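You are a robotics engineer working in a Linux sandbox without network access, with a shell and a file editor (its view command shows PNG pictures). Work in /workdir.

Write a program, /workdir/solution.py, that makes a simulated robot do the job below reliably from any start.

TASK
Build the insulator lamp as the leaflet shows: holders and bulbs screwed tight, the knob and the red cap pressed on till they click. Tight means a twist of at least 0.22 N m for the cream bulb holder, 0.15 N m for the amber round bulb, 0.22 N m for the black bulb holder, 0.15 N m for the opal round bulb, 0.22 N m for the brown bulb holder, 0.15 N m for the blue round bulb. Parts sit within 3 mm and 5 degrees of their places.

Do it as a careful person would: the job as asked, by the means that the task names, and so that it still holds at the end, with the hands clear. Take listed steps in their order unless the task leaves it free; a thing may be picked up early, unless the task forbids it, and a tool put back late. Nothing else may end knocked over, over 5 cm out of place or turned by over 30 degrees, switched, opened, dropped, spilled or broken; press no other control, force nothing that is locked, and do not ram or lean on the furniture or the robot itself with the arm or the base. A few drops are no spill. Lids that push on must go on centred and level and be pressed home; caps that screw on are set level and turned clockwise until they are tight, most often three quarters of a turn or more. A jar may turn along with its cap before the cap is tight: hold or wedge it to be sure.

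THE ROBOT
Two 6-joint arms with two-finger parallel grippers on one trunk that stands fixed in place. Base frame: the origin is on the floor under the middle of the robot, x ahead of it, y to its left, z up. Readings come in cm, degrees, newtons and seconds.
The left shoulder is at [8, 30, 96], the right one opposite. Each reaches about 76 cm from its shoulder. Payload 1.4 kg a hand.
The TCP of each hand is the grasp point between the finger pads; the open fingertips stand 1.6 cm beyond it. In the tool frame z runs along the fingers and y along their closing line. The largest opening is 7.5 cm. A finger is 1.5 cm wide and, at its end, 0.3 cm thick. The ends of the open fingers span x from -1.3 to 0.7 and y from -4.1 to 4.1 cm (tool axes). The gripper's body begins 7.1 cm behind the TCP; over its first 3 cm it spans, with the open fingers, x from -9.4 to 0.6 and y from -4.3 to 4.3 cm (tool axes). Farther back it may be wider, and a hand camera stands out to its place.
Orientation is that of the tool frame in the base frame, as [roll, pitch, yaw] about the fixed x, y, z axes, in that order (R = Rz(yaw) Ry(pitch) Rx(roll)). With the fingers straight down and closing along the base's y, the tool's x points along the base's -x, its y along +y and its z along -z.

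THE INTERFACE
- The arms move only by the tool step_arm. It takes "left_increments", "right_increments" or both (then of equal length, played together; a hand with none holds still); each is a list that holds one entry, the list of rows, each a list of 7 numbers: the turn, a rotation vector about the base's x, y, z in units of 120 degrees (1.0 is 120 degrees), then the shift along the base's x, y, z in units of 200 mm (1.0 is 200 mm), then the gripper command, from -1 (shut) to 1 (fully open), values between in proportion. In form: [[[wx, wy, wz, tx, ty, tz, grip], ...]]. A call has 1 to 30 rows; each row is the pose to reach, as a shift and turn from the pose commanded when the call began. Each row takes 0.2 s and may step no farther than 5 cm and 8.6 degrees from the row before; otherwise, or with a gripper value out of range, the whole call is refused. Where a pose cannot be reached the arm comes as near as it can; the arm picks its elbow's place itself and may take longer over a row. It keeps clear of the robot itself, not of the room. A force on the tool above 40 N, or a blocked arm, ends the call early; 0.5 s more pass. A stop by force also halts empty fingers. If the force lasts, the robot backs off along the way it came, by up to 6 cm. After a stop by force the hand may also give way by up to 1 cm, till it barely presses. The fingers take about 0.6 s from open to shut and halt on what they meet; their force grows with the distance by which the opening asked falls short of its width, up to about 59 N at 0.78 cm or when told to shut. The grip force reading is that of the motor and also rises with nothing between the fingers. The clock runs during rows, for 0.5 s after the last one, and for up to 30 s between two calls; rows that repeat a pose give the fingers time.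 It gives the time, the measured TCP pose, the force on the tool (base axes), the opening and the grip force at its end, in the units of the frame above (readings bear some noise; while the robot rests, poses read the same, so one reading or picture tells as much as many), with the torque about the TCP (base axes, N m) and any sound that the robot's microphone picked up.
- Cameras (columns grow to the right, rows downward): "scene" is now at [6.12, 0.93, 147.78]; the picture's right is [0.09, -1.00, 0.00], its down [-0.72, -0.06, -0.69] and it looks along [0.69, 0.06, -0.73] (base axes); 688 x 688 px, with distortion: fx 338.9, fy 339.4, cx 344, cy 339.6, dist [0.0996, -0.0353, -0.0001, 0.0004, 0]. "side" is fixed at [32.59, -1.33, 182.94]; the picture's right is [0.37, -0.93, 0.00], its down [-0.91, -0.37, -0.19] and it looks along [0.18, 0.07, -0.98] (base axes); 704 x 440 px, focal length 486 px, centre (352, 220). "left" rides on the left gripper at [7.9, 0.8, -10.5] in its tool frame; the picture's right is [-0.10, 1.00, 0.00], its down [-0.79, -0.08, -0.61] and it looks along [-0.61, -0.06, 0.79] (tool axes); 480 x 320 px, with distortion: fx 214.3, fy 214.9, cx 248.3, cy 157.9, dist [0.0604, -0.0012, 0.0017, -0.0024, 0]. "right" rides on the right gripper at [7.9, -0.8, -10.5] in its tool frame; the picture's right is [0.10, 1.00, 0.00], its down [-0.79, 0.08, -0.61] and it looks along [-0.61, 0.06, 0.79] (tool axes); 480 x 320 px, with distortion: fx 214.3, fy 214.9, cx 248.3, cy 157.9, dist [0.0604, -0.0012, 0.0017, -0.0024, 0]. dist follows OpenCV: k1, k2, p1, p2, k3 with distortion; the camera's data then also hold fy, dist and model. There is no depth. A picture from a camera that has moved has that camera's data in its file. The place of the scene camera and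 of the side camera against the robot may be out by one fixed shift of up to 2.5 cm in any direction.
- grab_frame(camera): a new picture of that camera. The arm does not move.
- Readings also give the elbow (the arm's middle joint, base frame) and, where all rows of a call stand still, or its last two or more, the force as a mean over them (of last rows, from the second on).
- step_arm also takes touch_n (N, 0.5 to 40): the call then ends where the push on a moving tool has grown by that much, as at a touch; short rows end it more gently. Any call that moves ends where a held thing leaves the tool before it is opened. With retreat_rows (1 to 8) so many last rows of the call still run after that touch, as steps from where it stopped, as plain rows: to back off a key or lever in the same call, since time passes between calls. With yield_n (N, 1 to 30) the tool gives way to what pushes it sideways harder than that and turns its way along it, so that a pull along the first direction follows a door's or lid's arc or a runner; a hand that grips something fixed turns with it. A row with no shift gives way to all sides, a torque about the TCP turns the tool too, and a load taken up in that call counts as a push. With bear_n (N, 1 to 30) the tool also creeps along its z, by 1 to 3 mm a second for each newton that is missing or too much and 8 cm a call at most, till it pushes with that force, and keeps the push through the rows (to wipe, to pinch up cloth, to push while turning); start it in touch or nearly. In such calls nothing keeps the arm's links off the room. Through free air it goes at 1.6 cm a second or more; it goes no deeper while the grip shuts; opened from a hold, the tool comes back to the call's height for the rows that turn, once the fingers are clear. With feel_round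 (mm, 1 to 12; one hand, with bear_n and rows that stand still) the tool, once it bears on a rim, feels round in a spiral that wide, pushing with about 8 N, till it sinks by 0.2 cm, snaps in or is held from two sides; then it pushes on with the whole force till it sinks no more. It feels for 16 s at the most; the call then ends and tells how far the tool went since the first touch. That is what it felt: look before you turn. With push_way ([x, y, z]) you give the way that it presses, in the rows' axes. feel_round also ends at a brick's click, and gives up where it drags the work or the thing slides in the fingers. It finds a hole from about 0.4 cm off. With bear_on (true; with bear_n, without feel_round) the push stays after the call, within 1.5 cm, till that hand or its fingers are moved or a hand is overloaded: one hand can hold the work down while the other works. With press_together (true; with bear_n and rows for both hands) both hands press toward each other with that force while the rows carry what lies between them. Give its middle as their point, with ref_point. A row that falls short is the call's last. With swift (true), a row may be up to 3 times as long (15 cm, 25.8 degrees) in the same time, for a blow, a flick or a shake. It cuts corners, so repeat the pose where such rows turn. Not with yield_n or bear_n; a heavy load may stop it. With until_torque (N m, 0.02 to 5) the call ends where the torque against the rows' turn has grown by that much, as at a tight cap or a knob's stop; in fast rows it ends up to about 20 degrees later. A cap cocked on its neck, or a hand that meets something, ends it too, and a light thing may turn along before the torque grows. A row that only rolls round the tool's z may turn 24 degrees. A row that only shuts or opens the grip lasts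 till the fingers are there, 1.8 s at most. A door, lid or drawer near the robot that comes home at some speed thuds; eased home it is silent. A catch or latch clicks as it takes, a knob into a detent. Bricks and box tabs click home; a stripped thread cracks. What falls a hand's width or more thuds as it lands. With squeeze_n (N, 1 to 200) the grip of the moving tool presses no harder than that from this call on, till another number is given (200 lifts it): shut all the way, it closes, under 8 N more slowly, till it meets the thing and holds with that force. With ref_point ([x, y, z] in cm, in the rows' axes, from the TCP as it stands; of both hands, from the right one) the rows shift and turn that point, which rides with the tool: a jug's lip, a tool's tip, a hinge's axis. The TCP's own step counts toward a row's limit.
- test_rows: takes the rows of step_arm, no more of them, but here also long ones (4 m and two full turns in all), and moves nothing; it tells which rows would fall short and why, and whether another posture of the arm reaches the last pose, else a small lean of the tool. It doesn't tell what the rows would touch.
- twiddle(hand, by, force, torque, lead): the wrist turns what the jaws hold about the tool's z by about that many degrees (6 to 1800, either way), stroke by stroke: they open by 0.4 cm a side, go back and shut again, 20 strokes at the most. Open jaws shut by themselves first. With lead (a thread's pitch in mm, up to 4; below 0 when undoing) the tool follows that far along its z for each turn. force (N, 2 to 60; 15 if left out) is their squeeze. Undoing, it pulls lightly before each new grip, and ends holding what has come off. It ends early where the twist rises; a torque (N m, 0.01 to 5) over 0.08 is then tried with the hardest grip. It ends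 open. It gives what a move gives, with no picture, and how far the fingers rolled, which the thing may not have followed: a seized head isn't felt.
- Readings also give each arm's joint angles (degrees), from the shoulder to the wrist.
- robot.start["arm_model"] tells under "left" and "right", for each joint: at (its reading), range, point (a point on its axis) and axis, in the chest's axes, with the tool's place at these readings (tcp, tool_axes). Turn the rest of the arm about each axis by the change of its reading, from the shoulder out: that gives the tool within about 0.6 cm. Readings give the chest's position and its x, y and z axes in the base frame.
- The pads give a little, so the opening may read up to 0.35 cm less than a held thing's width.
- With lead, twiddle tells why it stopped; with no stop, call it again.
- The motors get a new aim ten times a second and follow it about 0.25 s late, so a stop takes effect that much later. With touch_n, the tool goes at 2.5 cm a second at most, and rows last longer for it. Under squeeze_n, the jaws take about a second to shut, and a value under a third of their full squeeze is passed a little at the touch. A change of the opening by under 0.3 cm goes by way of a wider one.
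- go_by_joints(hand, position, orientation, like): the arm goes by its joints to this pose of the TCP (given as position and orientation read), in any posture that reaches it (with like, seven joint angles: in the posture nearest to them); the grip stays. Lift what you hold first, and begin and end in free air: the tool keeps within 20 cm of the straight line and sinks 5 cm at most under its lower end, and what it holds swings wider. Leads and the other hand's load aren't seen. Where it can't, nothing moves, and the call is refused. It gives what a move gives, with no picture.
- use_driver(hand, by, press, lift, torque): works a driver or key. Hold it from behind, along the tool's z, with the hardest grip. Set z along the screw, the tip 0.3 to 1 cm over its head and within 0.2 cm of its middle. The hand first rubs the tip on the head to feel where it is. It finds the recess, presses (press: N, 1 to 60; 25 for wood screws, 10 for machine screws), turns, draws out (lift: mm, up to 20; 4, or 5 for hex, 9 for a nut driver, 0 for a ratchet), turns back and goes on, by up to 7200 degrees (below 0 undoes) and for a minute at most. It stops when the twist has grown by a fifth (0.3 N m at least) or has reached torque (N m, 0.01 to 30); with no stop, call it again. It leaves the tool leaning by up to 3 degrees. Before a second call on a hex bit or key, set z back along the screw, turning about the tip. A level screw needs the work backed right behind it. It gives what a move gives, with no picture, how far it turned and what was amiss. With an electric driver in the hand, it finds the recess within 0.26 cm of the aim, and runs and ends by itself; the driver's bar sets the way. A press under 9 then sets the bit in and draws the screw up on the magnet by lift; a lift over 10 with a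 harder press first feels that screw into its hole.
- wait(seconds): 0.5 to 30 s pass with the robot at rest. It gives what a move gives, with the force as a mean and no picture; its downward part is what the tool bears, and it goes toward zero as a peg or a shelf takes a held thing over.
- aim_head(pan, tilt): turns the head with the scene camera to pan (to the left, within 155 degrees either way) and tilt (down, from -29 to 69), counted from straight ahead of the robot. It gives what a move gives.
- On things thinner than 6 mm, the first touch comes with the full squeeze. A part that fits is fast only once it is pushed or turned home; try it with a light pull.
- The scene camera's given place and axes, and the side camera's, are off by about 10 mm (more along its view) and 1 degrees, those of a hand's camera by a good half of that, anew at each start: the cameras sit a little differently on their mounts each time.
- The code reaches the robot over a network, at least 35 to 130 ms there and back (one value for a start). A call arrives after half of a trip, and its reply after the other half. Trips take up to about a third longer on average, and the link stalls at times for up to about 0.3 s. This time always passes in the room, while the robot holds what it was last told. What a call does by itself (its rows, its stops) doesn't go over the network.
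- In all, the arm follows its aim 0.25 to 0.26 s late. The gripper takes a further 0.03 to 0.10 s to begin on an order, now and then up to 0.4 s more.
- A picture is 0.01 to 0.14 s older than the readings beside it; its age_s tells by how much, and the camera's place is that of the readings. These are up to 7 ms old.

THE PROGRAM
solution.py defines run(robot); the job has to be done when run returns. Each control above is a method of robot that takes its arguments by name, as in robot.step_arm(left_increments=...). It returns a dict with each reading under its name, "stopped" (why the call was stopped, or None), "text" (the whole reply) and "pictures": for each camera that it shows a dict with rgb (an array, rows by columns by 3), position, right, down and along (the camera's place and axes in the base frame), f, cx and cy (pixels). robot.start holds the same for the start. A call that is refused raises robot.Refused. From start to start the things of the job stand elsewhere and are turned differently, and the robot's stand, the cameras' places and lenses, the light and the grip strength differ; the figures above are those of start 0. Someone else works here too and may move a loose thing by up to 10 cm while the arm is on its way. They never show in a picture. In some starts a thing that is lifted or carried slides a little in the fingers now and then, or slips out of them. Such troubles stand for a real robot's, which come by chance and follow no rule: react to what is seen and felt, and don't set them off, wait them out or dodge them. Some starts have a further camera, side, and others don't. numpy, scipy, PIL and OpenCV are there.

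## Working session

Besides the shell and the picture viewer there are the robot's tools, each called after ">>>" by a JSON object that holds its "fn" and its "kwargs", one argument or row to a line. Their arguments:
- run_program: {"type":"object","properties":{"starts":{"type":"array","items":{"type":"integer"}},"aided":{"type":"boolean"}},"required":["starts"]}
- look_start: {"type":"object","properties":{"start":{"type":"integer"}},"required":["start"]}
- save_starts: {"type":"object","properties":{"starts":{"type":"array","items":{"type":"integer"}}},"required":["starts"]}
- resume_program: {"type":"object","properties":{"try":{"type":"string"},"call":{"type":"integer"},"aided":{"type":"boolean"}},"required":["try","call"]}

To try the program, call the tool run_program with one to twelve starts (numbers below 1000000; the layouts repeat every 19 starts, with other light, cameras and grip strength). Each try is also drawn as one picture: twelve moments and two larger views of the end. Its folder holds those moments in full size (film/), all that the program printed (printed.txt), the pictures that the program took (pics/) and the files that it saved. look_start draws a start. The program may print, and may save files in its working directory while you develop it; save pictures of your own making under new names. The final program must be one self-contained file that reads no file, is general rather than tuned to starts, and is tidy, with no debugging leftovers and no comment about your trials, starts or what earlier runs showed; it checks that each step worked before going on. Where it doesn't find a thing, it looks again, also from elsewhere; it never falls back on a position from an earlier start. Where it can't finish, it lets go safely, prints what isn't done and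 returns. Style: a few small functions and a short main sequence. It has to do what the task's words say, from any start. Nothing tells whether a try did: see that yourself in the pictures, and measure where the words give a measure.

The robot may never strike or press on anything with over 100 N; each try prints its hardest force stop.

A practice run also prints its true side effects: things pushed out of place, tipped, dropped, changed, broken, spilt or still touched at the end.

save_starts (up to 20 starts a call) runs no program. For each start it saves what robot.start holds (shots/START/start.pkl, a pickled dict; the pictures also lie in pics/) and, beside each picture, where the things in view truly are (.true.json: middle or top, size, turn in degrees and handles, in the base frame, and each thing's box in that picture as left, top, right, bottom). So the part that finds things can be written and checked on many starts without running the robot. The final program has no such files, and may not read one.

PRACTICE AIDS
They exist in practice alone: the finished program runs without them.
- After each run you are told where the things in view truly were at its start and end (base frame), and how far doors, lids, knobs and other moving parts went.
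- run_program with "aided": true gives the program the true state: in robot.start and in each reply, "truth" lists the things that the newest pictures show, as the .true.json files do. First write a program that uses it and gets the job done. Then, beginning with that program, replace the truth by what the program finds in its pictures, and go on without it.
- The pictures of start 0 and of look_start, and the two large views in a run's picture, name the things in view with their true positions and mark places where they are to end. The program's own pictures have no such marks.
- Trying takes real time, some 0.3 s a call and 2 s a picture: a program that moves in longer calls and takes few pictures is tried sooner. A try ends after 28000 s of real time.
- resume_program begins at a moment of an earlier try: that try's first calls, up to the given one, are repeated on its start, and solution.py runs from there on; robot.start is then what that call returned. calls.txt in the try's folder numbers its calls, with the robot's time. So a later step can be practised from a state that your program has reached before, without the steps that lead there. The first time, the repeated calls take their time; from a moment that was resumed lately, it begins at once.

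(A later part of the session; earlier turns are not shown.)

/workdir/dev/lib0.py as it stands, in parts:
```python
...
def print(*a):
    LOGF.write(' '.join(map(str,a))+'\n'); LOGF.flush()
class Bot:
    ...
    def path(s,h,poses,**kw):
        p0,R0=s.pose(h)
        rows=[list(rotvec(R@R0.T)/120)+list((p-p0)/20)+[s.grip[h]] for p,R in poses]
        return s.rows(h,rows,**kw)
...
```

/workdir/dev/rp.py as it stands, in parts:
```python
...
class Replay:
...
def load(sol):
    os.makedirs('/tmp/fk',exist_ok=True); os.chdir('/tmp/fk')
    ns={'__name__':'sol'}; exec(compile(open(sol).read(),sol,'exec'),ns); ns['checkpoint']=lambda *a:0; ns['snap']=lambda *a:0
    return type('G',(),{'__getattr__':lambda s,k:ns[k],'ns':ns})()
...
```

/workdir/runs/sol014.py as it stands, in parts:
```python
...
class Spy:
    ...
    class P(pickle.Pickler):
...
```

```bash
cd /workdir && for s in 35 31; do awk '/====== 1 /,/====== 2 /' runs/014_start$s/dbg.txt | grep -v "^  held\|offset" | cut -c1-130 | head -70; echo; done
```

```text
====== 1 Step(name='black knob', peg='dimmer', seat=0.15) real 162
CHECKPOINT 1 call 60 clock 102.6
PICK black knob right [35.97 -4.73 74.  ] cost 0.87 tilt 30 yaw 40
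  look #62 q 0.81 m 0.64 s 1.00 [35.88 -4.75 74.  ]  rc66 bb70 n11
  at [-0.05  0.04  0.1 ] 0.81 #67 t112 F[-0.7  0.6 -0.1] T[-0.02  0.04  0.04] w3.75 g0.0
FIT Step(name='black knob', peg='dimmer', seat=0.15) 0.9 1 12 cost 1.90 tilt 29 yaw 33
  lined up [-0.02 -0.05 -0.32] #77 t122 F[ 0.2  1.2 -0.1] T[ 0.   -0.04 -0.01] w2.46 g53.2
    sink 0.33 [0.24 0.13 1.14] r 0.0 [-0.5 -0.4  2. ] [-0.72 -0.43]
    sink 0.30 [0.43 0.21 1.1 ] r 0.2 [-0.4  0.6  3.2] [-0.71 -0.63]
    sink 0.30 [0.57 0.34 1.13] r 0.4 [ 0.5 -1.   3.5] [-0.82 -0.81]
    sink 0.30 [0.65 0.35 1.14] r 0.6 [ 0.3 -0.3  3.5] [-0.72 -0.96]
    sink 0.30 [0.73 0.36 1.15] r 0.8 [0.8 0.8 2.6] [-1.05 -1.19]
FIT Step(name='black knob', peg='dimmer', seat=0.15) 0.6 1 12 cost 1.96 tilt 31 yaw 28
  lined up [-0.04 -0.01 -0.16] #90 t144 F[-3.  -1.  -0.3] T[ 0.02 -0.01  0.01] w2.46 g53.3
    sink 0.79 [0.02 0.09 1.17] r 0.0 [-0.3  0.4  0.5] [-0.15 -0.07]
    sink 0.57 [0.21 0.16 1.15] r 0.2 [-0.4  0.9  2.2] [-0.88 -0.57]
    sink 0.55 [0.3  0.33 1.12] r 0.4 [-0.3  0.1  3.6] [-0.83 -0.65]
    sink 0.52 [0.43 0.38 1.16] r 0.6 [ 0.6 -0.4  4.3] [-0.96 -0.82]
    sink 0.56 [0.53 0.26 1.16] r 0.8 [ 0.  -0.2  3.5] [-1.05 -0.87]
FIT Step(name='black knob', peg='dimmer', seat=0.15) 0.6 2 6 cost 2.02 tilt 31 yaw 28
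  lined up [-0.05 -0.04 -0.11] #103 t167 F[ 0.5 -0.2  0.4] T[0.02 0.01 0.01] w2.46 g53.2
    sink 0.84 [0.06 0.16 1.18] r 0.0 [-0.6  0.4  0.8] [0.22 0.07]
    sink 0.58 [0.13 0.2  1.18] r 0.0 [-1.2 -0.7  2.3] [0.01 0.05]
    sink 0.58 [0.26 0.27 1.12] r 0.2 [-0.5 -0.7  3.7] [-0.41  0.01]
    sink 0.52 [0.45 0.41 1.13] r 0.4 [-0.2 -0.4  4.2] [-0.75  0.02]
    sink 0.53 [0.6  0.52 1.12] r 0.6 [-0.7  0.   5.3] [-1.01 -0.33]
    sink 0.52 [0.69 0.58 1.14] r 0.8 [-0.4 -0.3  5.4] [-1.36 -0.71]
SET DOWN black knob [34.  6. 74.] cost 1.44 0 False
  down [34.22  6.19 74.15] [-0.25 -0.91] [-0.26  0.18  0.   -0.1  -0.13 -0.26] #120 t191 F[-1.3 -0.8  3. ] T[-0.07  0.03 -0.03] w2
  look #124 q 0.80 m 0.62 s 1.00 [34.27  6.29 74.  ]  rc66 bb77 n11
PICK black knob right [34.27  6.29 74.  ] cost 0.87 tilt 30 yaw 55
  look #126 q 0.80 m 0.65 s 1.00 [34.26  6.31 74.  ]  rc62 bb75 n11
  at [0.08 0.1  0.24] 0.80 #133 t205 F[-0.4  1.  -1.9] T[0.01 0.01 0.02] w3.78 g0.0
FIT Step(name='black knob', peg='dimmer', seat=0.15) 0.9 1 6 cost 2.23 tilt 29 yaw 29
  lined up [-0.05  0.01 -0.  ] #141 t214 F[-0.1  0.7 -0.4] T[ 0.01  0.02 -0.01] w2.48 g53.2
    sink 0.65 [0.27 0.18 1.09] r 0.0 [-0.3  0.3  2.5] [-0.54 -0.36]
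    sink 0.30 [0.41 0.3  1.05] r 0.0 [ 0.1 -0.5  2.8] [-0.98 -0.6 ]
    sink 0.30 [0.45 0.32 1.03] r 0.2 [-1.3 -0.6  3.1] [-1.19 -0.82]
    sink 0.30 [0.57 0.43 1.04] r 0.4 [-1.2 -0.9  4.9] [-1.27 -0.89]
    sink 0.30 [0.73 0.45 1.09] r 0.6 [1.1 0.3 4. ] [-1.35 -1.35]
    sink 0.30 [0.86 0.57 1.05] r 0.8 [ 0.4 -0.1  5.1] [-1.43 -1.42]
FIT Step(name='black knob', peg='dimmer', seat=0.15) 0.6 2 12 cost 2.38 tilt 30 yaw 29
  lined up [-0.06 -0.06  0.01] #155 t233 F[0.  0.2 0.4] T[-0.01 -0.02 -0.03] w2.48 g52.7
    sink 0.96 [0.24 0.04 1.14] r 0.0 [ 0.1 -0.5  0.8] [-0.19  0.  ]
    sink 0.54 [0.4  0.12 1.11] r 0.0 [0.3 0.3 0.6] [-0.53 -0.19]
    sink 0.51 [0.46 0.14 1.07] r 0.2 [-0.5  0.6  3.7] [-0.74 -0.4 ]
    sink 0.47 [0.59 0.31 1.09] r 0.4 [0.3 1.1 3.9] [-0.73 -0.59]
    sink 0.49 [0.69 0.35 1.07] r 0.6 [ 0.5 -0.2  5.8] [-0.81 -1.04]
    sink 0.47 [0.84 0.4  1.05] r 0.8 [0.7 0.4 4. ] [-1.07 -1.19]
FIT Step(name='black knob', peg='dimmer', seat=0.15) 0.8 0 12 cost 2.44 tilt 30 yaw 29
  lined up [ 0.07  0.06 -0.  ] #172 t260 F[-0.4  0.1  0.3] T[0.02 0.02 0.01] w2.48 g53.1
    sink 0.75 [0.14 0.01 1.15] r 0.0 [-0.3 -0.1  0.1] [-0.13 -0.06]
    sink 0.35 [0.25 0.07 1.11] r 0.0 [-0.2 -0.1  0.8] [-0.47 -0.24]
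    sink 0.31 [0.43 0.23 1.09] r 0.2 [-0.2  0.1  3.7] [-0.77 -0.51]
    sink 0.30 [0.63 0.37 1.11] r 0.4 [ 0.6 -0.2  3.2] [-0.9  -0.87]
    sink 0.31 [0.75 0.36 1.1 ] r 0.6 [0.9 0.3 3. ] [-0.9  -1.08]
    sink 0.30 [0.99 0.64 0.57] r 0.8 [ 4.2  2.1 -0.9] [-1.46 -1.48]
    press [0.97 0.55 0.46] [-2.18 -1.21] [-3.22  4.79 -0.01 -2.2  -1.32 -1.26] #179 t278 F[ 3.8  1.3 -0.1] T[0.04 0.   0.02] w2.48
    relaxed #180 t279 F[ 1.3  0.7 -0.6] T[0.02 0.03 0.04] w2.48 g52.8
SET DOWN black knob [34.  6. 74.] cost 2.10 0 False
  down [34.17  6.1  74.14] [-0.35 -0.42] [-0.26  0.18 -0.1  -0.04 -0.13 -0.25] #191 t291 F[-1.2  0.4  1.9] T[-0.03  0.01 -0.02] w2
  look #195 q 0.82 m 0.62 s 1.00 [34.22  6.15 74.  ]  rc66 bb77 n10
PICK black knob right [34.22  6.15 74.  ] cost 0.87 tilt 30 yaw 55
  look #197 q 0.82 m 0.63 s 1.00 [34.21  6.17 74.  ]  rc65 bb75 n11
  at [0.   0.03 0.2 ] 0.84 #203 t304 F[0.5 0.5 0.5] T[-0.01  0.    0.01] w3.78 g0.1
FIT Step(name='black knob', peg='dimmer', seat=0.15) 0.6 1 6 cost 2.06 tilt 29 yaw 29
  lined up [-0.06 -0.02 -0.13] #213 t314 F[ 0.6  0.6 -0.6] T[-0.04  0.01 -0.01] w2.46 g53.1
    sink 0.82 [0.05 0.27 1.12] r 0.0 [-2.4 -1.   0. ] [-0.46 -0.07]
    sink 0.52 [0.18 0.3  1.1 ] r 0.0 [ 0.8 -0.2  0.7] [-0.71 -0.21]
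    sink 0.50 [0.28 0.31 1.08] r 0.2 [-0.1 -1.1  3.5] [-0.88 -0.31]

====== 1 Step(name='black knob', peg='dimmer', seat=0.15) real 162
CHECKPOINT 1 call 57 clock 103.2
PICK black knob right [34.97  9.6  74.  ] cost 0.86 tilt 30 yaw 50
  look #59 q 0.77 m 0.56 s 1.00 [34.92  9.54 74.  ]  rc77 bb72 n12
  at [0.08 0.08 0.14] 0.88 #65 t115 F[-0.6 -0.4 -0.1] T[-0.01 -0.02 -0.01] w3.76 g0.0
FIT Step(name='black knob', peg='dimmer', seat=0.15) 0.9 1 6 cost 2.03 tilt 29 yaw 29
  lined up [-0.01 -0.06 -0.09] #73 t124 F[1.  0.7 0.3] T[-0.01 -0.02 -0.01] w2.46 g47.7
    sink 0.56 [0.22 0.12 1.12] r 0.0 [ 0.1 -0.8  1.3] [-0.29 -0.47]
    sink 0.30 [0.29 0.2  1.09] r 0.0 [-0.1 -0.5  2.5] [-0.54 -0.63]
    sink 0.30 [0.37 0.27 1.08] r 0.2 [ 0.5 -0.4  3.2] [-0.99 -0.82]
    sink 0.30 [0.56 0.41 1.08] r 0.4 [0.  0.6 4.9] [-1.31 -1.04]
    sink 0.30 [0.65 0.46 1.11] r 0.6 [0.6 0.3 4.5] [-1.27 -1.25]
    sink 0.30 [0.79 0.5  1.09] r 0.8 [0.9 1.  3.4] [-1.35 -1.45]
FIT Step(name='black knob', peg='dimmer', seat=0.15) 0.8 0 12 cost 2.18 tilt 30 yaw 29
  lined up [ 0.05  0.01 -0.05] #88 t144 F[ 1.5  1.4 -0.4] T[-0.02  0.01  0.01] w2.46 g47.9
    sink 0.70 [0.2  0.18 1.16] r 0.0 [0.3 0.5 1.9] [-0.61 -0.54]
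    sink 0.36 [0.26 0.22 1.12] r 0.0 [-0.4 -0.6  3.7] [-0.77 -0.64]
    sink 0.32 [0.41 0.31 1.15] r 0.2 [-0.7 -0.6  2.7] [-1.19 -0.72]
    sink 0.35 [0.58 0.4  1.19] r 0.4 [ 0.6 -0.1  3.5] [-1.44 -0.69]
    sink 0.39 [0.62 0.48 1.17] r 0.6 [ 0.7 -0.2  3.3] [-1.51 -0.95]
    sink 0.37 [0.78 0.79 0.54] r 0.8 [ 2.2  1.6 -0.6] [-1.45 -1.74]
    press [0.6  0.82 0.38] [-1.64 -1.27] [-3.52  4.25 -0.19 -1.66 -1.68 -1.29] #95 t162 F[ 0.5 -0.3 -0.4] T[ 0.05 -0.04  0.  ] w2.
    relaxed #96 t164 F[1.4 0.8 1. ] T[ 0.    0.   -0.01] w2.46 g47.6
FIT Step(name='black knob', peg='dimmer', seat=0.15) 0.9 1 6 cost 2.24 tilt 30 yaw 29
  lined up [-0.03  0.   -0.14] #104 t171 F[ 0.  -0.4  0.2] T[ 0.02  0.   -0.03] w2.46 g48.1
    sink 0.51 [0.26 0.29 1.14] r 0.0 [-0.6  0.3  1.2] [-0.35 -0.61]
    sink 0.30 [0.29 0.33 1.12] r 0.0 [ 0.3 -0.2  2.6] [-0.43 -0.66]
    sink 0.30 [0.45 0.37 1.1 ] r 0.2 [0.7 1.1 3.9] [-0.62 -0.9 ]
    sink 0.30 [0.57 0.5  1.12] r 0.4 [-0.4 -0.1  5.2] [-0.9  -0.99]
    sink 0.30 [0.68 0.59 1.12] r 0.6 [0.8 0.8 4.6] [-0.95 -1.25]
    sink 0.30 [1.   0.28 0.1 ] r 0.8 [0.5 1.  1.9] [-1.23 -0.95]
    press [0.91 0.29 0.02] [-1.58 -0.96] [-3.02  4.65  0.3  -2.36 -0.84 -1.44] #111 t184 F[3.9 0.9 2.4] T[ 0.02 -0.04  0.03] w2.46
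    relaxed #112 t186 F[-2.1 -1.8 -0.3] T[ 0.03 -0.06 -0.02] w2.46 g47.4
SET DOWN black knob [42. 10. 74.] cost 1.79 0 False
  down [42.2  10.28 74.11] [-0.37 -0.61] [-0.16  0.14  0.   -0.03 -0.05 -0.22] #123 t198 F[ 0.4 -0.4  2.8] T[-0.06 -0.01  0.  ] w2
  look #127 q 0.82 m 0.62 s 1.00 [42.32 10.35 74.  ]  rc87 bb72 n9
PICK black knob right [42.32 10.35 74.  ] cost 0.86 tilt 30 yaw 45
  look #129 q 0.74 m 0.61 s 1.00 [42.4  10.38 74.  ]  rc83 bb76 n10
  at [0.05 0.01 0.03] 0.81 #133 t209 F[0.2 0.4 0.8] T[-0.04  0.   -0.05] w3.77 g0.1
FIT Step(name='black knob', peg='dimmer', seat=0.15) 0.9 1 6 cost 1.84 tilt 29 yaw 29
  lined up [0.01 0.02 0.06] #141 t218 F[0.2 0.5 0.9] T[0.   0.02 0.  ] w2.45 g47.6
    sink 0.71 [0.21 0.13 1.14] r 0.0 [-0.7  0.2  2.9] [-0.47 -0.39]
    sink 0.30 [0.33 0.24 1.11] r 0.0 [ 0.4 -0.3  1.6] [-0.71 -0.54]
    sink 0.30 [0.47 0.27 1.09] r 0.2 [-1.5  0.   4. ] [-0.9  -0.78]
    sink 0.30 [0.6 0.4 1.1] r 0.4 [ 0.3 -0.4  4.8] [-1.09 -1.01]
    sink 0.30 [0.71 0.5  1.08] r 0.6 [0.3 0.  5.2] [-1.2 -1.2]
    sink 0.30 [0.98 0.52 0.66] r 0.8 [1.9 0.8 0.1] [-1.75 -1.58]
    press [0.89 0.46 0.2 ] [-1.78 -0.99] [-3.52  5.21  0.05 -2.3  -1.29 -1.65] #148 t232 F[0.8 0.1 0. ] T[ 0.06 -0.09  0.  ] w2.45
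    relaxed #149 t233 F[1.1 0.6 0.8] T[-0.02  0.02 -0.01] w2.45 g47.3
FIT Step(name='black knob', peg='dimmer', seat=0.15) 0.8 0 6 cost 1.94 tilt 30 yaw 29
  lined up [0.06 0.01 0.01] #158 t242 F[-0.2 -0.6  0.3] T[-0.02 -0.05 -0.02] w2.45 g47.8
    sink 0.76 [0.16 0.2  1.16] r 0.0 [0.3 0.1 2.1] [-0.33 -0.17]
    sink 0.36 [0.3  0.23 1.14] r 0.0 [-0.3  0.   1.8] [-0.61 -0.46]
    sink 0.34 [0.39 0.32 1.15] r 0.2 [ 0.  -0.2  3. ] [-0.85 -0.62]
    sink 0.35 [0.54 0.46 1.16] r 0.4 [-0.5  1.2  3.8] [-1.09 -0.79]
    sink 0.36 [0.62 0.51 1.19] r 0.6 [ 0.4 -1.   2.7] [-1.2  -0.97]
    sink 0.39 [0.65 0.67 1.18] r 0.8 [ 0.9 -0.6  4. ] [-1.21 -1.3 ]
FIT Step(name='black knob', peg='dimmer', seat=0.15) 0.9 1 6 cost 2.01 tilt 31 yaw 29
  lined up [-0.06 -0.02 -0.21] #173 t262 F[-0.2 -0.9 -0.2] T[ 0.   -0.01  0.  ] w2.45 g47.2
    sink 0.44 [0.3  0.33 1.15] r 0.0 [-2.4 -1.3  1.2] [-0.6 -0.5]
    sink 0.30 [0.39 0.44 1.16] r 0.2 [-0.9 -0.5  3.4] [-0.89 -0.59]
    sink 0.30 [0.55 0.54 1.16] r 0.4 [ 0.1 -0.1  4. ] [-1.14 -0.56]
    sink 0.30 [0.73 0.65 1.16] r 0.6 [0.3 0.3 3.8] [-1.49 -0.91]
    sink 0.30 [0.68 0.89 0.33] r 0.8 [ 3.   2.4 -0.1] [-1.24 -1.45]
    press [0.66 0.72 0.14] [-1.48 -1.42] [-3.88  4.52 -0.25 -1.88 -1.66 -1.59] #179 t274 F[-0.3  1.   0.5] T[ 0.05 -0.06  0.  ] w2
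    relaxed #180 t276 F[2.5 0.4 0. ] T[-0.02  0.02  0.  ] w2.45 g47.5
SET DOWN black knob [42. 10. 74.] cost 1.47 0 False
  down [42.21 10.28 74.13] [-0.6  -0.68] [-0.16  0.14  0.   -0.   -0.09 -0.24] #191 t288 F[-0.2 -0.3  3.1] T[-0.07  0.03  0.01] w2
  look #195 q 0.73 m 0.58 s 1.00 [42.46 10.45 74.  ]  rc77 bb71 n9
PICK black knob right [42.46 10.45 74.  ] cost 0.86 tilt 30 yaw 45
```

```bash
cd /workdir && cat > dev/ins2.py <<'E'
import sys,re,glob,numpy as np,collections
D=collections.defaultdict(list)
for f in sorted(glob.glob(f'/workdir/runs/{sys.argv[1]}_*/dbg.txt')):
    cur=None
    for l in open(f):
        if l.startswith('FIT'):
            m=re.match(r"FIT Step\(name='(.*?)'.*tilt (\S+) yaw (\S+)",l); cur=dict(f=f[-10:-8],name=m[1],tilt=int(m[2]),yaw=np.radians(int(m[3])),s=[])
        elif cur is not None:
            if l.startswith('    sink'): m=re.match(r'\s+sink (\S+) \[(.*?)\] r (\S+) \[(.*?)\]',l); cur['s'].append((*map(float,m[2].split()),float(m[3]),*map(float,m[4].split())))
            if l.startswith('  look') and cur['s']:
                c,s=np.cos(cur['yaw']),np.sin(cur['yaw']); S=np.array(cur['s']); P=np.c_[S[:,0]*c+S[:,1]*s,S[:,1]*c-S[:,0]*s,S[:,2]]
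                k=np.nonzero(P[:,2]<P[0,2]-.5)[0]; k=k[0] if len(k) else -1
                D[cur['name']].append((cur['f'],cur['tilt'],P[k],P[-1],S[:,3].max())); cur=None
            elif l.startswith(('SET','PICK','TROUBLE')): cur=None
np.set_printoptions(precision=2,suppress=True)
for n,v in D.items():
    A=np.array([x[2] for x in v]); B=np.array([x[3] for x in v])
    print(n,len(v),'first in: mean',A.mean(0),'sd',A.std(0),' last: mean',B.mean(0),'sd',B.std(0))
    if 'knob' in n or 'cap' in n:
        for x in v: print('    ',x)
E
python dev/ins2.py 014; grep -h "knob" -A400 runs/014_start30/dbg.txt | awk '/====== 1 /,/====== 2 /' | cut -c1-170
```

```text
red cap 10 first in: mean [-0.02 -0.01  0.33] sd [0.08 0.04 0.14]  last: mean [-0.02 -0.01  0.33] sd [0.08 0.04 0.14]
     ('29', 0, array([-0.07, -0.06,  0.43]), array([-0.07, -0.06,  0.43]), np.float64(0.0))
     ('30', 39, array([0.06, 0.06, 0.23]), array([0.06, 0.06, 0.23]), np.float64(0.2))
     ('31', 30, array([-0.13, -0.1 ,  0.27]), array([-0.13, -0.1 ,  0.27]), np.float64(0.2))
     ('32', 30, array([-0.05,  0.01,  0.44]), array([-0.05,  0.01,  0.44]), np.float64(0.2))
     ('33', 20, array([-0.12, -0.02,  0.15]), array([-0.12, -0.02,  0.15]), np.float64(0.2))
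     ('34', 25, array([-0.09,  0.01,  0.27]), array([-0.09,  0.01,  0.27]), np.float64(0.0))
     ('35', 30, array([-0.04,  0.02,  0.26]), array([-0.04,  0.02,  0.26]), np.float64(0.4))
     ('36', -1, array([0.08, 0.02, 0.14]), array([0.08, 0.02, 0.14]), np.float64(0.2))
     ('37', 34, array([0.  , 0.  , 0.48]), array([0.  , 0.  , 0.48]), np.float64(0.0))
     ('38', 29, array([ 0.12, -0.03,  0.59]), array([ 0.12, -0.03,  0.59]), np.float64(0.0))
black knob 9 first in: mean [-0.2  -0.01  0.29] sd [0.1  0.07 0.15]  last: mean [-0.2  -0.01  0.29] sd [0.1  0.07 0.15]
     ('29', 53, array([-0.04,  0.01,  0.42]), array([-0.04,  0.01,  0.42]), np.float64(0.0))
     ('30', 29, array([-0.08, -0.1 ,  0.13]), array([-0.08, -0.1 ,  0.13]), np.float64(0.2))
     ('31', 30, array([-0.31,  0.02,  0.15]), array([-0.31,  0.02,  0.15]), np.float64(0.6))
     ('32', 29, array([-0.36,  0.12,  0.35]), array([-0.36,  0.12,  0.35]), np.float64(0.4))
     ('34', 30, array([-0.21, -0.07,  0.46]), array([-0.21, -0.07,  0.46]), np.float64(0.4))
     ('35', 30, array([-0.3 ,  0.  ,  0.16]), array([-0.3 ,  0.  ,  0.16]), np.float64(0.2))
     ('36', 30, array([-0.09, -0.  ,  0.26]), array([-0.09, -0.  ,  0.26]), np.float64(0.4))
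     ('37', 25, array([-0.18, -0.08,  0.56]), array([-0.18, -0.08,  0.56]), np.float64(0.0))
     ('38', 30, array([-0.24,  0.04,  0.15]), array([-0.24,  0.04,  0.15]), np.float64(0.2))
brass cup 26 first in: mean [-0.04 -0.01  7.03] sd [0.13 0.1  2.25]  last: mean [ 0.02 -0.01  0.08] sd [0.11 0.09 0.11]
brown insulator 8 first in: mean [-0.14  0.02  3.32] sd [0.08 0.04 0.4 ]  last: mean [-0.06  0.01  0.06] sd [0.06 0.05 0.07]
white insulator 15 first in: mean [-0.19  0.01  5.74] sd [0.1  0.05 2.62]  last: mean [-0.1  -0.01  0.11] sd [0.07 0.06 0.06]
copper sleeve 8 first in: mean [-0.08  0.02  6.46] sd [0.11 0.09 0.41]  last: mean [-0.03  0.02  0.14] sd [0.08 0.07 0.1 ]
steel collar 7 first in: mean [-0.14  0.03  4.52] sd [0.11 0.08 0.6 ]  last: mean [-0.09  0.03  0.01] sd [0.05 0.07 0.07]
green insulator 7 first in: mean [-0.06  0.08  3.67] sd [0.1  0.05 0.33]  last: mean [-0.02  0.05  0.07] sd [0.06 0.05 0.06]
====== 1 Step(name='black knob', peg='dimmer', seat=0.15) real 201
CHECKPOINT 1 call 72 clock 123.4
PICK black knob left [39.8  -6.24 74.  ] cost 0.87 tilt 30 yaw -45
  look #75 q 0.90 m 0.85 s 1.00 [39.76 -6.21 74.  ]  bb69 n8
  at [ 0.03 -0.13  0.15] 0.96 #81 t145 F[-1.   0.6  0. ] T[-0.01 -0.05  0.01] w3.78 g0.0
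  moving [ 0.16  0.04 -0.02]
  held #85 q 0.91/0.93 moved [-0.06 -0.01  0.02] [-0.09 -0.28] axis [ 0.22 -0.22]  bb54 n7
FIT Step(name='black knob', peg='dimmer', seat=0.15) 0.6 1 12 cost 1.90 tilt 29 yaw -30
  offset [ 0.02 -0.15  0.  ]
  held #87 q 0.93/0.94 moved [-0.03 -0.    0.01] [-0.06  0.45] axis [0.46 0.39]  bb69 rc92 n6
  held #89 q 0.93/0.94 moved [-0.02 -0.    0.01] [-0.1   0.28] axis [-0.67  0.46]  bb70 rc92 n8
  lined up [-0.    0.06 -0.06] #90 t154 F[-0.2 -0.1  0.6] T[-0.01  0.02 -0.01] w2.46 g51.4
    sink 0.89 [-0.01 -0.11  1.01] r 0.0 [-1.   0.6  2.1] [ 0.15 -0.12]
    sink 0.41 [-0.02 -0.1   0.96] r 0.0 [-1.6  2.4  3.6] [ 0.15 -0.12]
    sink 0.36 [-0.12 -0.05  0.13] r 0.2 [0.7 0.4 2.8] [ 0.39 -0.33]
   #94 > heard: snap
    press [-0.08  0.11 -0.04] [ 0.43 -0.25] [ 0.72  1.44 -0.2  -0.72  0.29 -1.08] #94 t161 F[-1.   1.5  8.5] T[-0.05  0.23  0.02] w2.46 g51.3
    relaxed #95 t162 F[-1.2  2.2  3.2] T[-0.32  0.12 -0.03] w2.46 g51.1
  look #99 q 0.87 m 0.83 s 1.00 [-3.77 -5.19  4.5 ]  bk87 bb75 rc89 n7
====== 2 Step(name='brass cup', peg='short rod', seat=0) real 265
```

```bash
cd /workdir && awk '/====== 1 /,/====== 2 /' runs/014_start35/dbg.txt | grep "held\|look\|PICK" | head -12 | cut -c1-170; ls runs/014_start35/ | grep "^v" | sed 's/v//;s/.jpg//' | sort -n | head -30 | tr '\n' ' '
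```

```text
PICK black knob right [35.97 -4.73 74.  ] cost 0.87 tilt 30 yaw 40
  look #62 q 0.81 m 0.64 s 1.00 [35.88 -4.75 74.  ]  rc66 bb70 n11
  held #70 q 0.90/0.95 moved [-0.05 -0.    0.05] [ 0.02 -0.85] axis [-0.37 -0.08]  rc76 bb73 n11
  held #72 q 0.81/0.82 moved [-0.04 -0.    0.02] [-0.11  0.34] axis [-0.7 -0.4]  bb56 rc85 n7
  held #74 q 0.89/0.90 moved [-0.02 -0.    0.  ] [-0.06  0.52] axis [0.39 0.34]  bb58 rc82 n8
  held #85 q 0.80/0.75 moved [-0.01  0.   -0.01] [-0.03  0.52] axis [-0.33 -0.76]  bb57 rc87 n8
  held #87 q 0.83/0.86 moved [ 0.   -0.01  0.  ] [-0.16 -0.16] axis [-0.13  0.05]  bb57 rc87 n7
  held #89 q 0.83/0.83 moved [-0.01 -0.    0.01] [-0.08  0.13] axis [-0.49 -0.1 ]  bb57 rc89 n7
  held #98 q 0.88/0.89 moved [-0.01  0.   -0.  ] [0.02 0.31] axis [-0.01 -0.29]  bb60 rc89 n8
  held #100 q 0.85/0.86 moved [ 0. -0.  0.] [-0.07 -0.05] axis [-0.15 -0.17]  bb58 rc86 n7
  held #102 q 0.82/0.82 moved [-0. -0. -0.] [-0.04  0.06] axis [-0.59 -0.38]  bb58 rc90 n7
  held #112 q 0.84/0.86 moved [-0.    0.   -0.01] [0.   0.29] axis [-0.14  0.25]  bb56 rc90 n7
33 42 44 46 60 62 70 72 74 85 87 89 98 100 102 112 114 116 124 126 136 138 140 150 152 154 164 166 168 183 
```

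```bash
cd /workdir && python - <<'E'
import cv2,numpy as np,sys
sys.path.insert(0,'dev'); import rp
R=rp.Replay('runs/014_start35')
ims=[]
for n in (74,):
    raw=cv2.imread(R.files[n]); ov=cv2.imread(f'runs/014_start35/v{n}.jpg')
    x0,y0,w,h=185,105,130,130
    ims+= [cv2.resize(raw[y0:y0+h,x0:x0+w],None,fx=4.5,fy=4.5,interpolation=cv2.INTER_CUBIC), cv2.resize(ov[2*y0:2*(y0+h),2*x0:2*(x0+w)],None,fx=2.25,fy=2.25,interpolation=cv2.INTER_CUBIC)]
cv2.imwrite('/tmp/a.jpg',np.hstack(ims))
E
```

```text
(no output)
```

View /tmp/a.jpg

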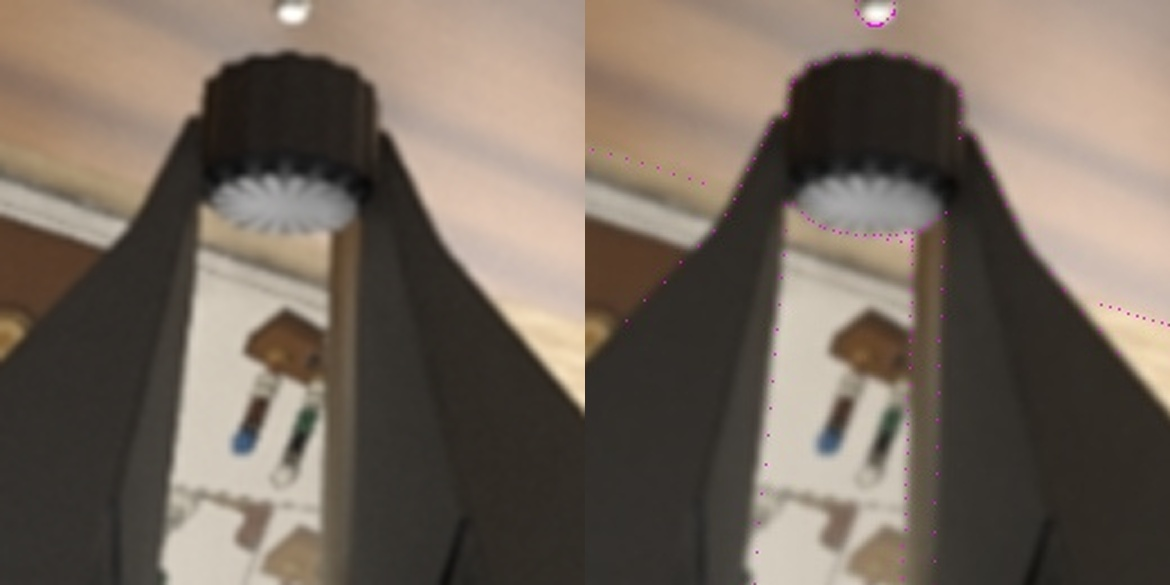

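```bash
cd /workdir && python - <<'E'
import cv2
im=cv2.imread('runs/014_start31/end.jpg'); print(im.shape)
cv2.imwrite('/tmp/a.jpg',im[330:930,150:1250])
E
grep -n "left the tool\|slipped" -B12 -A12 runs/014_start29/dbg.txt | cut -c1-200 | grep -v "missing\|found" | head -50; cat dev/u17.py; cat dev/fake.py | head -70
```

```text
(1376, 1376, 3)
136-    sink 10.08 [ 0.5   0.62 10.9 ] r 0.8 [1.3 0.5 2.2] [-1.22 -1.76]
137-  held #158 q 0.73/0.78 moved [-0.01 -0.   -0.  ] [0.   0.31] axis [-0.57 -0.7 ] err[-0.46 -0.71  0.13] tilt 1 z 89.6 base err[0.01 0.05] bc69 bb82 n6
138-SET DOWN brass cup [30. 14. 74.] cost 3.17 0 False
139-  held #160 q 0.66/0.76 moved [-0.    0.   -0.01] [-0.01  0.65] axis [ 0.33 -0.  ] err[-0.01 -0.79  0.2 ] tilt 1 z 80.8 base err[-0.04 -0.02] rc74 bk71 bb49 bc64 n9
140-  held #162 q 0.70/0.73 moved [-0.01 -0.   -0.01] [-0.06  0.22] axis [-0.24  0.14] err[ 0.05 -0.69  0.19] tilt 1 z 75.8 base err[-0.04 -0.01] bb75 bc79 bk70 n5
141-  down [30.18 14.3  74.18] [-0.83 -1.  ] [-0.45  0.3   0.04 -0.09 -0.16 -0.28] #166 t271 F[-1.6 -0.5  2.6] T[-0.02  0.02  0.01] w4.44 g43.7
142-  look #170 q 0.37 m 0.29 s 1.00 [30.09 14.29 74.  ] err[-0.11 -0.81  0.  ] tilt 0 z 74.0 base err[-0.12 -0.02] rc78 bk75 bb69 bc81 n10
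143-PICK brass cup right [30.09 14.29 74.  ] cost 1.65 tilt 50 yaw 70
144-  look #172 q 0.40 m 0.33 s 1.00 [30.08 14.3  74.  ] err[-0.12 -0.8   0.  ] tilt 0 z 74.0 base err[-0.14 -0.01] rc83 bk67 bb65 bc86 n10
145-  at [-0.09  0.05  0.02] 0.65 #177 t284 F[-0.2 -0.1  0.4] T[ 0.   -0.04 -0.02] w5.72 g0.0
146-  held #180 q 0.33/0.35 moved [0. 0. 0.] [ 0. -0.] axis [0.43 1.1 ] err[-0.46 -0.15  5.05] tilt 0 z 74.0 base err[-0.18 -0.06] rc80 bk79 bb67 bc83 n9
147-FIT Step(name='brass cup', peg='long rod', seat=0) 0.9 1 6 cost 1.53 tilt 50 yaw 43
148:   #181 > stopped in row 1 (right hand): the held thing left the tool; the commanded pose is now the measured one
149:TROUBLE brass cup the brass cup slipped out of the fingers
151-PICK brass cup right [30.53 14.67 74.  ] cost 1.86 tilt 50 yaw 65
152-  look #188 q 0.58 m 0.46 s 1.00 [30.52 14.66 74.  ] err[0.02 0.06 0.  ] tilt 0 z 74.0 base err[-0.18 -0.05] rc83 bk77 bb62 bc79 n12
153-  at [-0.13  0.04 -0.02] 0.58 #193 t316 F[ 1.   1.4 -1.4] T[ 0.02 -0.01 -0.03] w5.73 g0.0
154-  held #196 q 0.64/0.68 moved [-0.08 -0.01 -0.  ] [-0.39 -0.97] axis [-0.25  0.5 ] err[-0.04 -0.06  0.01] tilt 1 z 78.9 base err[-0.22 -0.08] rc87 bk82 bb70 n9
155-FIT Step(name='brass cup', peg='long rod', seat=0) 0.8 0 6 cost 1.84 tilt 49 yaw 43
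156-  offset [-0.14 -0.06  0.  ]
157-  held #198 q 0.71/0.74 moved [-0.04 -0.    0.02] [ 0.04 -0.32] axis [-0.56 -1.26] err[-0.12 -0.2   0.14] tilt 1 z 92.3 base err[-0.16 -0.1 ] bc72 bb82 n5
158-  held #200 q 0.69/0.71 moved [-0.03 -0.    0.01] [-0.02 -0.08] axis [-0.04 -0.09] err[-0.09 -0.17  0.16] tilt 1 z 90.0 base err[-0.13 -0.07] bc72 bb86 n7
159-  lined up [ 0.02 -0.02 -0.  ] #201 t325 F[-0.7  1.4 -1.4] T[ 0.01  0.04 -0.01] w4.46 g43.5
160-    sink 10.40 [-0.11 -0.14 10.37] r 0.0 [ 0.4 -0.3 -1.2] [0.07 0.15]
161-    sink 9.57 [-0.14 -0.11  9.55] r 0.0 [ 0.2 -1.3 -0.9] [0.09 0.17]
from u15 import *
def tilt_yaw(T): v=T[:3,1]; yaw=np.degrees(np.arctan2(-v[0],v[1])); return '%.0f/%.0f'%(np.degrees(np.arctan2(T[:2,2]@[np.cos(yaw*DEG),np.sin(yaw*DEG)],-T[2,2])),yaw)
def check(cell,st):
    out=[]; t0=time.time()
    for step in STEPS:
        txt=''
        for leg in range(3):
            parts=[p for p in cell.parts if p.name==step.name and not p.parent and p.seen]
            if not parts: txt='unseen'; part=None; break
            cost,hold,spot,part=min([(*plan_fetch(cell,step,p),p) for p in parts],key=lambda e:e[0])
            txt+=f"{hold.arm.side[0].upper()}{tilt_yaw(part.pose()@hold.grip).split('/')[0]}:{cost:.1f}"+('>' if spot is not None else '')
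            if cost==np.inf or cost>8: txt+=str(part.foot()[:2].round())
            if spot is None or cost==np.inf: break
            part.origin=spot
        if part:
            part.parent=cell.base; part.origin=pose(PEGS[step.peg].at+Z*step.seat)
            if part.kind in SCREWED:
                h,sw=plan_stroke(cell,part); txt+=f"({h.arm.side[0].upper()}{tilt_yaw(part.pose()@h.grip).split('/')[0]},{sw},{h.cost:.1f})" if h else '(NONE)'
        out.append(step.name.split()[1][:3]+' '+txt)
    print(st,cell.base.foot()[:2].round(),' | '.join(out),'%.0fs'%(time.time()-t0))
if __name__=='__main__':
  for st in map(int,sys.argv[1:]):
    cell,tr=survey(st); check(cell,st)
"kinematic stand-in with oracle perception: catches crashes before a real try"
import sys,os,pickle,json,glob,numpy as np,time
os.makedirs('/tmp/fk',exist_ok=True); os.chdir('/tmp/fk')
ns={'__name__':'sol'}; exec(compile(open('/workdir/solution.py').read(),'solution.py','exec'),ns)
from scipy.spatial.transform import Rotation
G=type('G',(),{'__getattr__':lambda s,k:ns[k]})(); CELL=[]; ORACLE=[]
_init=G.Cell.__init__
def init(s,r): CELL.append(s); _init(s,r)
G.Cell.__init__=init
_fit,_merit=G.View.fit,G.merit
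def fit(s,thing,T,cov):
    if not ORACLE: return _fit(s,thing,T,cov)
    return G.Fit(np.zeros(6),np.zeros((6,6)),np.zeros(6),.8,.9,100,np.full((30,2),100.))
G.View.fit=fit; ns['merit']=lambda v,n,f:.8 if ORACLE else _merit(v,n,f); ns['snap']=lambda *a:0
class Fake:
    class Refused(Exception): pass
    def __init__(s,st):
        s.start,s.L=pickle.load(open(f'/workdir/runs/010_start{st}/log.pkl','rb')); s.r=dict(s.start); s.turn=0
        s.T={h:G.pose(s.r[h+'_position'],Rotation.from_euler('xyz',s.r[h+'_orientation'],degrees=True).as_rotvec(degrees=True)) for h in ('left','right')}
        s.M={h:np.linalg.inv(s.T[h])@G.camera_pose(s.start['pictures'][h]) for h in s.T}
    def step_arm(s,**kw):
        r=dict(s.r); r['text']=''; r['stopped']=None; caller=[f.name for f in G.traceback.extract_stack()]
        for arm in CELL[0].arms:
            h=arm.side
            if h+'_increments' in kw:
                rows=np.array(kw[h+'_increments'][0]); assert len(rows)<=30; prev=s.T[h]; json.dumps(kw)
                for w in rows:
                    T=G.pose((0,0,0),w[:3]*120)@s.T[h]; T[:3,3]=s.T[h][:3,3]+w[3:6]*20
                    assert np.linalg.norm((T-prev)[:3,3])<=5 and np.linalg.norm(G.rotvec(T@np.linalg.inv(prev)))<=8.6 and abs(w[6])<=1; prev=T
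                if 'press_home' in caller or 'holds_fast' in caller: T=s.T[h]; r['heard']='snap'
                if 'until_torque' in kw:
                    s.turn+=1
                    if s.turn%5 in(4,0): T=s.T[h]; r['stopped']='the torque grew'
                s.T[h]=T; r[h+'_position']=T[:3,3].tolist(); r[h+'_orientation']=Rotation.from_matrix(T[:3,:3]).as_euler('xyz',degrees=True).tolist(); r['clock']+=.2*len(rows)+.5
                near=min(CELL[0].parts,key=lambda p:np.linalg.norm(G.apply(p.pose(),p.shape.centre)-arm.pose()[:3,3]))
                r[h+'_width']=(w[6]+1)*3.75 or 2*(arm.held or near).shape.radius
        s.r=r; return r
    def wait(s,**kw): return s.step_arm()
    aim_head=test_rows=wait
    def grab_frame(s,camera):
        p=dict(s.L[0]['pic'])
        if camera in s.T:
            ORACLE[:]=[1]; p=dict(s.L[1]['pic']); C=s.T[camera]@s.M[camera]; p.update(position=C[:3,3],right=C[:3,0],down=C[:3,1],along=C[:3,2],rgb=p['rgb']*0+100)
        return dict(pictures={camera:p})
t=time.time(); G.run(Fake(int(sys.argv[1]))); print('real',time.time()-t)
```

View /tmp/a.jpg

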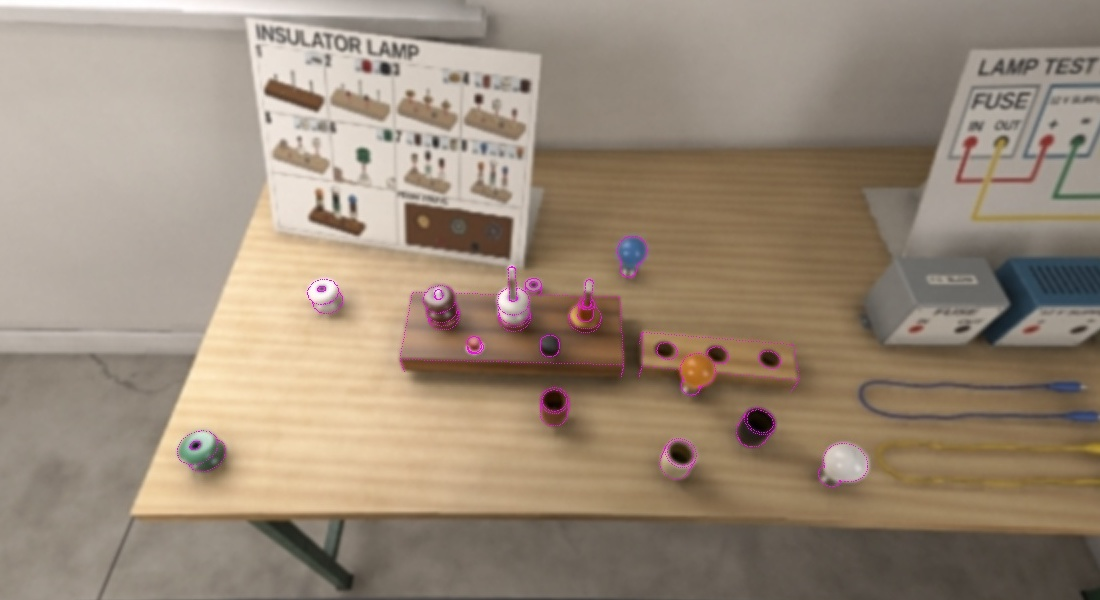

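```bash
cd /workdir && grep -n "SLID" runs/01[34]_start*/dbg.txt | cut -c1-60; grep -n -m1 "SLID" -B7 -A4 runs/014_start29/dbg.txt | cut -c1-200; echo; grep -n "pop" -B14 -A8 runs/014_start33/dbg.txt | cut -c1-190 | head -60; python - <<'E'
import pickle
s=pickle.load(open('/workdir/runs/014_start31/start.pkl','rb'))
for t in s['truth']:
    if 'rack' in t['name'] or 'amber' in t['name'] or 'tray' in t['name'] or 'base' in t['name']: print({k:v for k,v in t.items() if k not in('box','boxes')})
print([t['name'] for t in s['truth']])
E
```

```text
runs/013_start22/dbg.txt:291:  SLID
runs/013_start23/dbg.txt:216:  SLID
runs/013_start23/dbg.txt:352:  SLID
runs/013_start23/dbg.txt:380:  SLID
runs/013_start23/dbg.txt:415:  SLID
runs/013_start23/dbg.txt:538:  SLID
runs/013_start23/dbg.txt:605:  SLID
runs/013_start23/dbg.txt:681:  SLID
runs/013_start23/dbg.txt:716:  SLID
runs/013_start23/dbg.txt:775:  SLID
runs/013_start25/dbg.txt:67:  SLID
runs/013_start25/dbg.txt:73:  SLID
runs/013_start25/dbg.txt:116:  SLID
runs/014_start29/dbg.txt:104:  SLID
runs/014_start29/dbg.txt:286:  SLID
runs/014_start30/dbg.txt:208:  SLID
runs/014_start30/dbg.txt:280:  SLID
97-CHECKPOINT 3 call 105 clock 170.9
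98-PICK brass cup right [24.75 16.95 74.  ] cost 1.67 tilt 50 yaw 98
99-  look #109 q 0.70 m 0.45 s 1.00 [24.72 16.95 74.  ] err[0.02 0.05 0.  ] tilt 0 z 74.0 base err[0.01 0.16] rc71 bb70 bc76 n9
100-  at [0.03 0.02 0.12] 0.65 #113 t190 F[ 0.2 -0.7  1.3] T[-0.03  0.03 -0.01] w5.69 g0.0
101-  held #116 q 0.73/0.69 moved [-0.01  0.01  0.01] [ 0.37 -1.11] axis [ 1.04 -0.2 ] err[0.01 0.01 0.01] tilt 1 z 79.0 base err[-0.03  0.2 ] rc70 bb70 bc76 n7
102-FIT Step(name='brass cup', peg='long rod', seat=0) 0.8 0 6 cost 2.61 tilt 48 yaw 43
103-  offset [ 0.04 -0.14  0.  ]
104:  SLID
105-  held #118 q 0.65/0.77 moved [-0.77 -0.08  0.15] [0.11 1.49] axis [0.87 0.63] err[-0.43 -0.61  0.23] tilt 1 z 92.0 base err[-0.06  0.06] bc69 bb83 n5
106-  held #120 q 0.73/0.74 moved [-0.01  0.01  0.  ] [-0.11  0.02] axis [-0.6 -0.1] err[-0.49 -0.54  0.22] tilt 1 z 90.2 base err[-0.01  0.06] bc69 bb86 n6
107-  lined up [ 0.02 -0.08 -0.3 ] #122 t201 F[-0.2 -0.9 -1.5] T[-0.04 -0.02  0.  ] w4.45 g44.2
108-    sink 10.10 [ 0.22  0.17 10.94] r 0.0 [-0.4  1.   1.3] [-0.51 -0.83]

148-    sink 0.53 [-0.13 -0.04  1.02] r 0.0 [-2.  -0.8  1.9] [-0.08 -0.02]
149-    sink 0.30 [-0.12 -0.04  1.  ] r 0.0 [-1.7 -2.2  2.7] [-0.08 -0.02]
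150-    sink 0.30 [-0.17 -0.09  0.91] r 0.2 [-2.7 -1.8  4.5] [ 0.27 -0.07]
151-    sink 0.30 [-0.22 -0.08  0.87] r 0.4 [-2.8 -1.8  6.1] [ 0.25 -0.28]
152-   #191 > heard: snap
153-    sink 0.30 [-0.27 -0.17  0.03] r 0.6 [-0.7  0.6  2.5] [0.53 0.11]
154-    press [-0.32 -0.05 -0.  ] [0.53 0.1 ] [-0.74  1.29 -0.27 -0.57 -0.26 -1.12] #192 t300 F[-0.5 -1.2  5.4] T[-0.07  0.04  0.05] w2.48 g43.6
155-    press [-0.3  -0.16 -0.09] [0.5  0.18] [-1.26  2.51 -0.33 -1.03 -0.39 -2.04] #193 t301 F[-2.7 -0.8  9.6] T[-0.17  0.04 -0.03] w2.48 g43.5
156-    press [-0.33 -0.19 -0.14] [0.96 0.37] [-1.59  3.25 -0.14 -1.46 -0.53 -3.  ] #194 t302 F[-5.3 -2.7 11. ] T[-0.15 -0.28  0.  ] w2.48 g43.6
157-    press [-0.36 -0.08 -0.19] [0.89 0.52] [-1.82  4.18 -0.26 -1.87 -0.79 -3.96] #195 t303 F[-6.4 -2.5 15.4] T[-0.13 -0.1   0.05] w2.48 g43.6
158-    press [-0.37 -0.17 -0.23] [0.97 0.36] [-2.27  5.03 -0.36 -2.27 -0.92 -4.92] #196 t304 F[-6.7 -2.  18.4] T[-0.09 -0.01  0.  ] w2.48 g43.9
159-    press [-0.38 -0.14 -0.28] [0.9 0.5] [-2.51  5.96 -0.17 -2.66 -1.11 -5.87] #197 t306 F[-9.  -3.9 24.2] T[-0.04  0.03  0.02] w2.48 g43.5
160-    press [-0.36 -0.15 -0.34] [0.94 0.42] [-2.89  6.83 -0.23 -3.08 -1.29 -6.82] #198 t307 F[-10.8  -4.1  28.5] T[-0.14  0.02  0.04] w2.48 g43.3
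161-    relaxed #199 t309 F[-2.9 -0.9  7.1] T[-0.11  0.06  0.01] w2.48 g44.0
162:   #201 > heard: pop
163-  held #202 q 0.79/0.80 moved [-0. -0.  0.] [-0.04 -0.01] axis [1.72 0.84]  bb55 rc71 n5
164-SET DOWN black knob [32.  2. 74.] cost 2.65 0 False
165-  held #204 q 0.87/0.88 moved [-0.  0.  0.] [-0.02 -0.21] axis [1.18 0.85]  rc80 bb79 n9
166-  held #206 q 0.93/0.93 moved [ 0.  0. -0.] [0.02 0.09] axis [-0.39 -0.55]  rc70 bb72 n7
167-  down [32.1   2.15 74.04] [-0.29 -0.26] [-0.16  0.14  0.   -0.02 -0.09 -0.14] #209 t320 F[0.  0.4 2.5] T[-0.01  0.04 -0.01] w2.48 g44.0
168-  look #213 q 0.82 m 0.56 s 1.00 [32.11  2.06 74.  ]  rc74 bb76 n9
169-PICK black knob right [32.11  2.06 74.  ] cost 0.86 tilt 30 yaw 50
170-  look #215 q 0.77 m 0.52 s 1.00 [32.13  2.07 74.  ]  rc74 bb79 n10
--
280-    sink 0.37 [-0.04  0.06  0.88] r 0.0 [ 0.1 -1.2  1.7] [-0.12  0.02]
281-    sink 0.30 [-0.19 -0.05  0.73] r 0.2 [-2.8  1.8  0.2] [ 0.11 -0.19]
282-   #390 > heard: snap
283-    sink 0.30 [-0.1   0.07 -0.06] r 0.4 [ 0.7 -1.2  1.7] [ 0.42 -0.34]
284-    press [-0.17  0.06 -0.13] [ 0.13 -0.08] [ 1.58  1.6   0.09 -0.43  0.54 -1.69] #391 t593 F[ 2.  -1.6  3.6] T[0.14 0.07 0.03] w2.48 g43.1
285-    press [-0.17  0.11 -0.28] [ 0.36 -0.14] [ 2.79  2.73  0.27 -0.81  0.91 -3.04] #392 t594 F[-1.1 -0.1  6. ] T[ 0.04 -0.01  0.04] w2.48 g43.2
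286-    press [-0.2   0.12 -0.46] [ 0.66 -0.55] [ 3.63  3.58  0.25 -1.15  1.31 -4.34] #393 t595 F[-3.6  2.   7.2] T[-0.06 -0.09  0.01] w2.48 g43.3
287-    press [-0.19  0.07 -0.52] [ 0.5  -0.29] [ 4.83  4.69  0.23 -1.51  1.73 -5.76] #394 t597 F[-1.6  0.6 12.7] T[0.09 0.17 0.08] w2.48 g43.4
288-    press [-0.23  0.07 -0.66] [ 0.71 -0.5 ] [ 5.76  5.52  0.26 -1.85  2.16 -7.1 ] #395 t598 F[-4.3  2.7 12.8] T[-0.02  0.12  0.01] w2.48 g43.1
289-    press [-0.26  0.06 -0.8 ] [ 0.99 -0.64] [ 6.6   6.15  0.35 -2.17  2.6  -8.42] #396 t600 F[-5.9  4.  15.3] T[-0.01 -0.01  0.01] w2.48 g43.8
290-    press [-0.26  0.03 -0.88] [ 0.92 -0.58] [ 7.55  6.91  0.39 -2.49  3.07 -9.8 ] #397 t601 F[-5.3  4.3 20.8] T[0.15 0.14 0.04] w2.48 g43.2
291-    press [-0.26  0.02 -1.02] [ 1.05 -0.58] [  8.47   7.53   0.49  -2.82   3.54 -11.12] #398 t602 F[-8.   7.1 23.4] T[0.1  0.08 0.04] w2.48 g43.5
292-    press [-0.3   0.02 -1.19] [ 1.13 -0.65] [  9.33   8.11   0.63  -3.12   4.01 -12.42] #399 t604 F[-8.3  5.8 26.1] T[0.1  0.14 0.06] w2.48 g43.5
293-    relaxed #400 t607 F[-5.7  5.   4.6] T[-0.05 -0.11 -0.01] w2.48 g43.6
294:   #402 > heard: pop
295-  held #403 q 0.87/0.88 moved [-0.03  0.    0.01] [-0.    0.41] axis [ 1.52 -1.63]  bb47 rc92 n10
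296-FIT Step(name='black knob', peg='dimmer', seat=0.15) 0.6 1 12 cost 1.60 tilt 31 yaw -47
297-  offset [-0.04 -0.14  0.  ]
298-  held #405 q 0.87/0.88 moved [-0.02  0.    0.01] [-0.06  0.26] axis [ 1.67 -1.73]  bb67 rc95 n10
299-  held #407 q 0.85/0.88 moved [-0.01 -0.    0.  ] [-0.06  0.22] axis [-0.28  0.1 ]  bb69 n9
300-  lined up [-0.01  0.    0.34] #408 t614 F[ 0.2 -0.6  0.4] T[ 0.   -0.03 -0.01] w2.48 g43.7
301-    sink 1.29 [ 0.09 -0.31  1.77] r 0.0 [ 0.2 -0.4  0.7] [-0.44  0.55]
302-    sink 1.17 [-0.01 -0.25  1.06] r 0.2 [ 1.2 -1.   1.1] [-0.11  0.01]
{'name': 'oak lamp base', 'centre': [53.4, 4.8, 81.5], 'size': [31.0, 12.0, 15.0], 'yaw': -91.0, 'tilt': 0, 'foot_top_z': [74.0, 88.9]}
{'name': 'amber round bulb', 'centre': [45.7, -19.9, 77.8], 'size': [4.4, 4.5, 7.6], 'yaw': -11.0, 'tilt': 0, 'foot_top_z': [74.0, 81.6]}
['oak lamp base', 'brass cup', 'brown insulator', 'brass cup', 'white insulator', 'steel collar', 'green insulator', 'brass cup', 'copper sleeve', 'white insulator', 'cream bulb holder', 'amber round bulb', 'black bulb holder', 'opal round bulb', 'brown bulb holder', 'blue round bulb']
```

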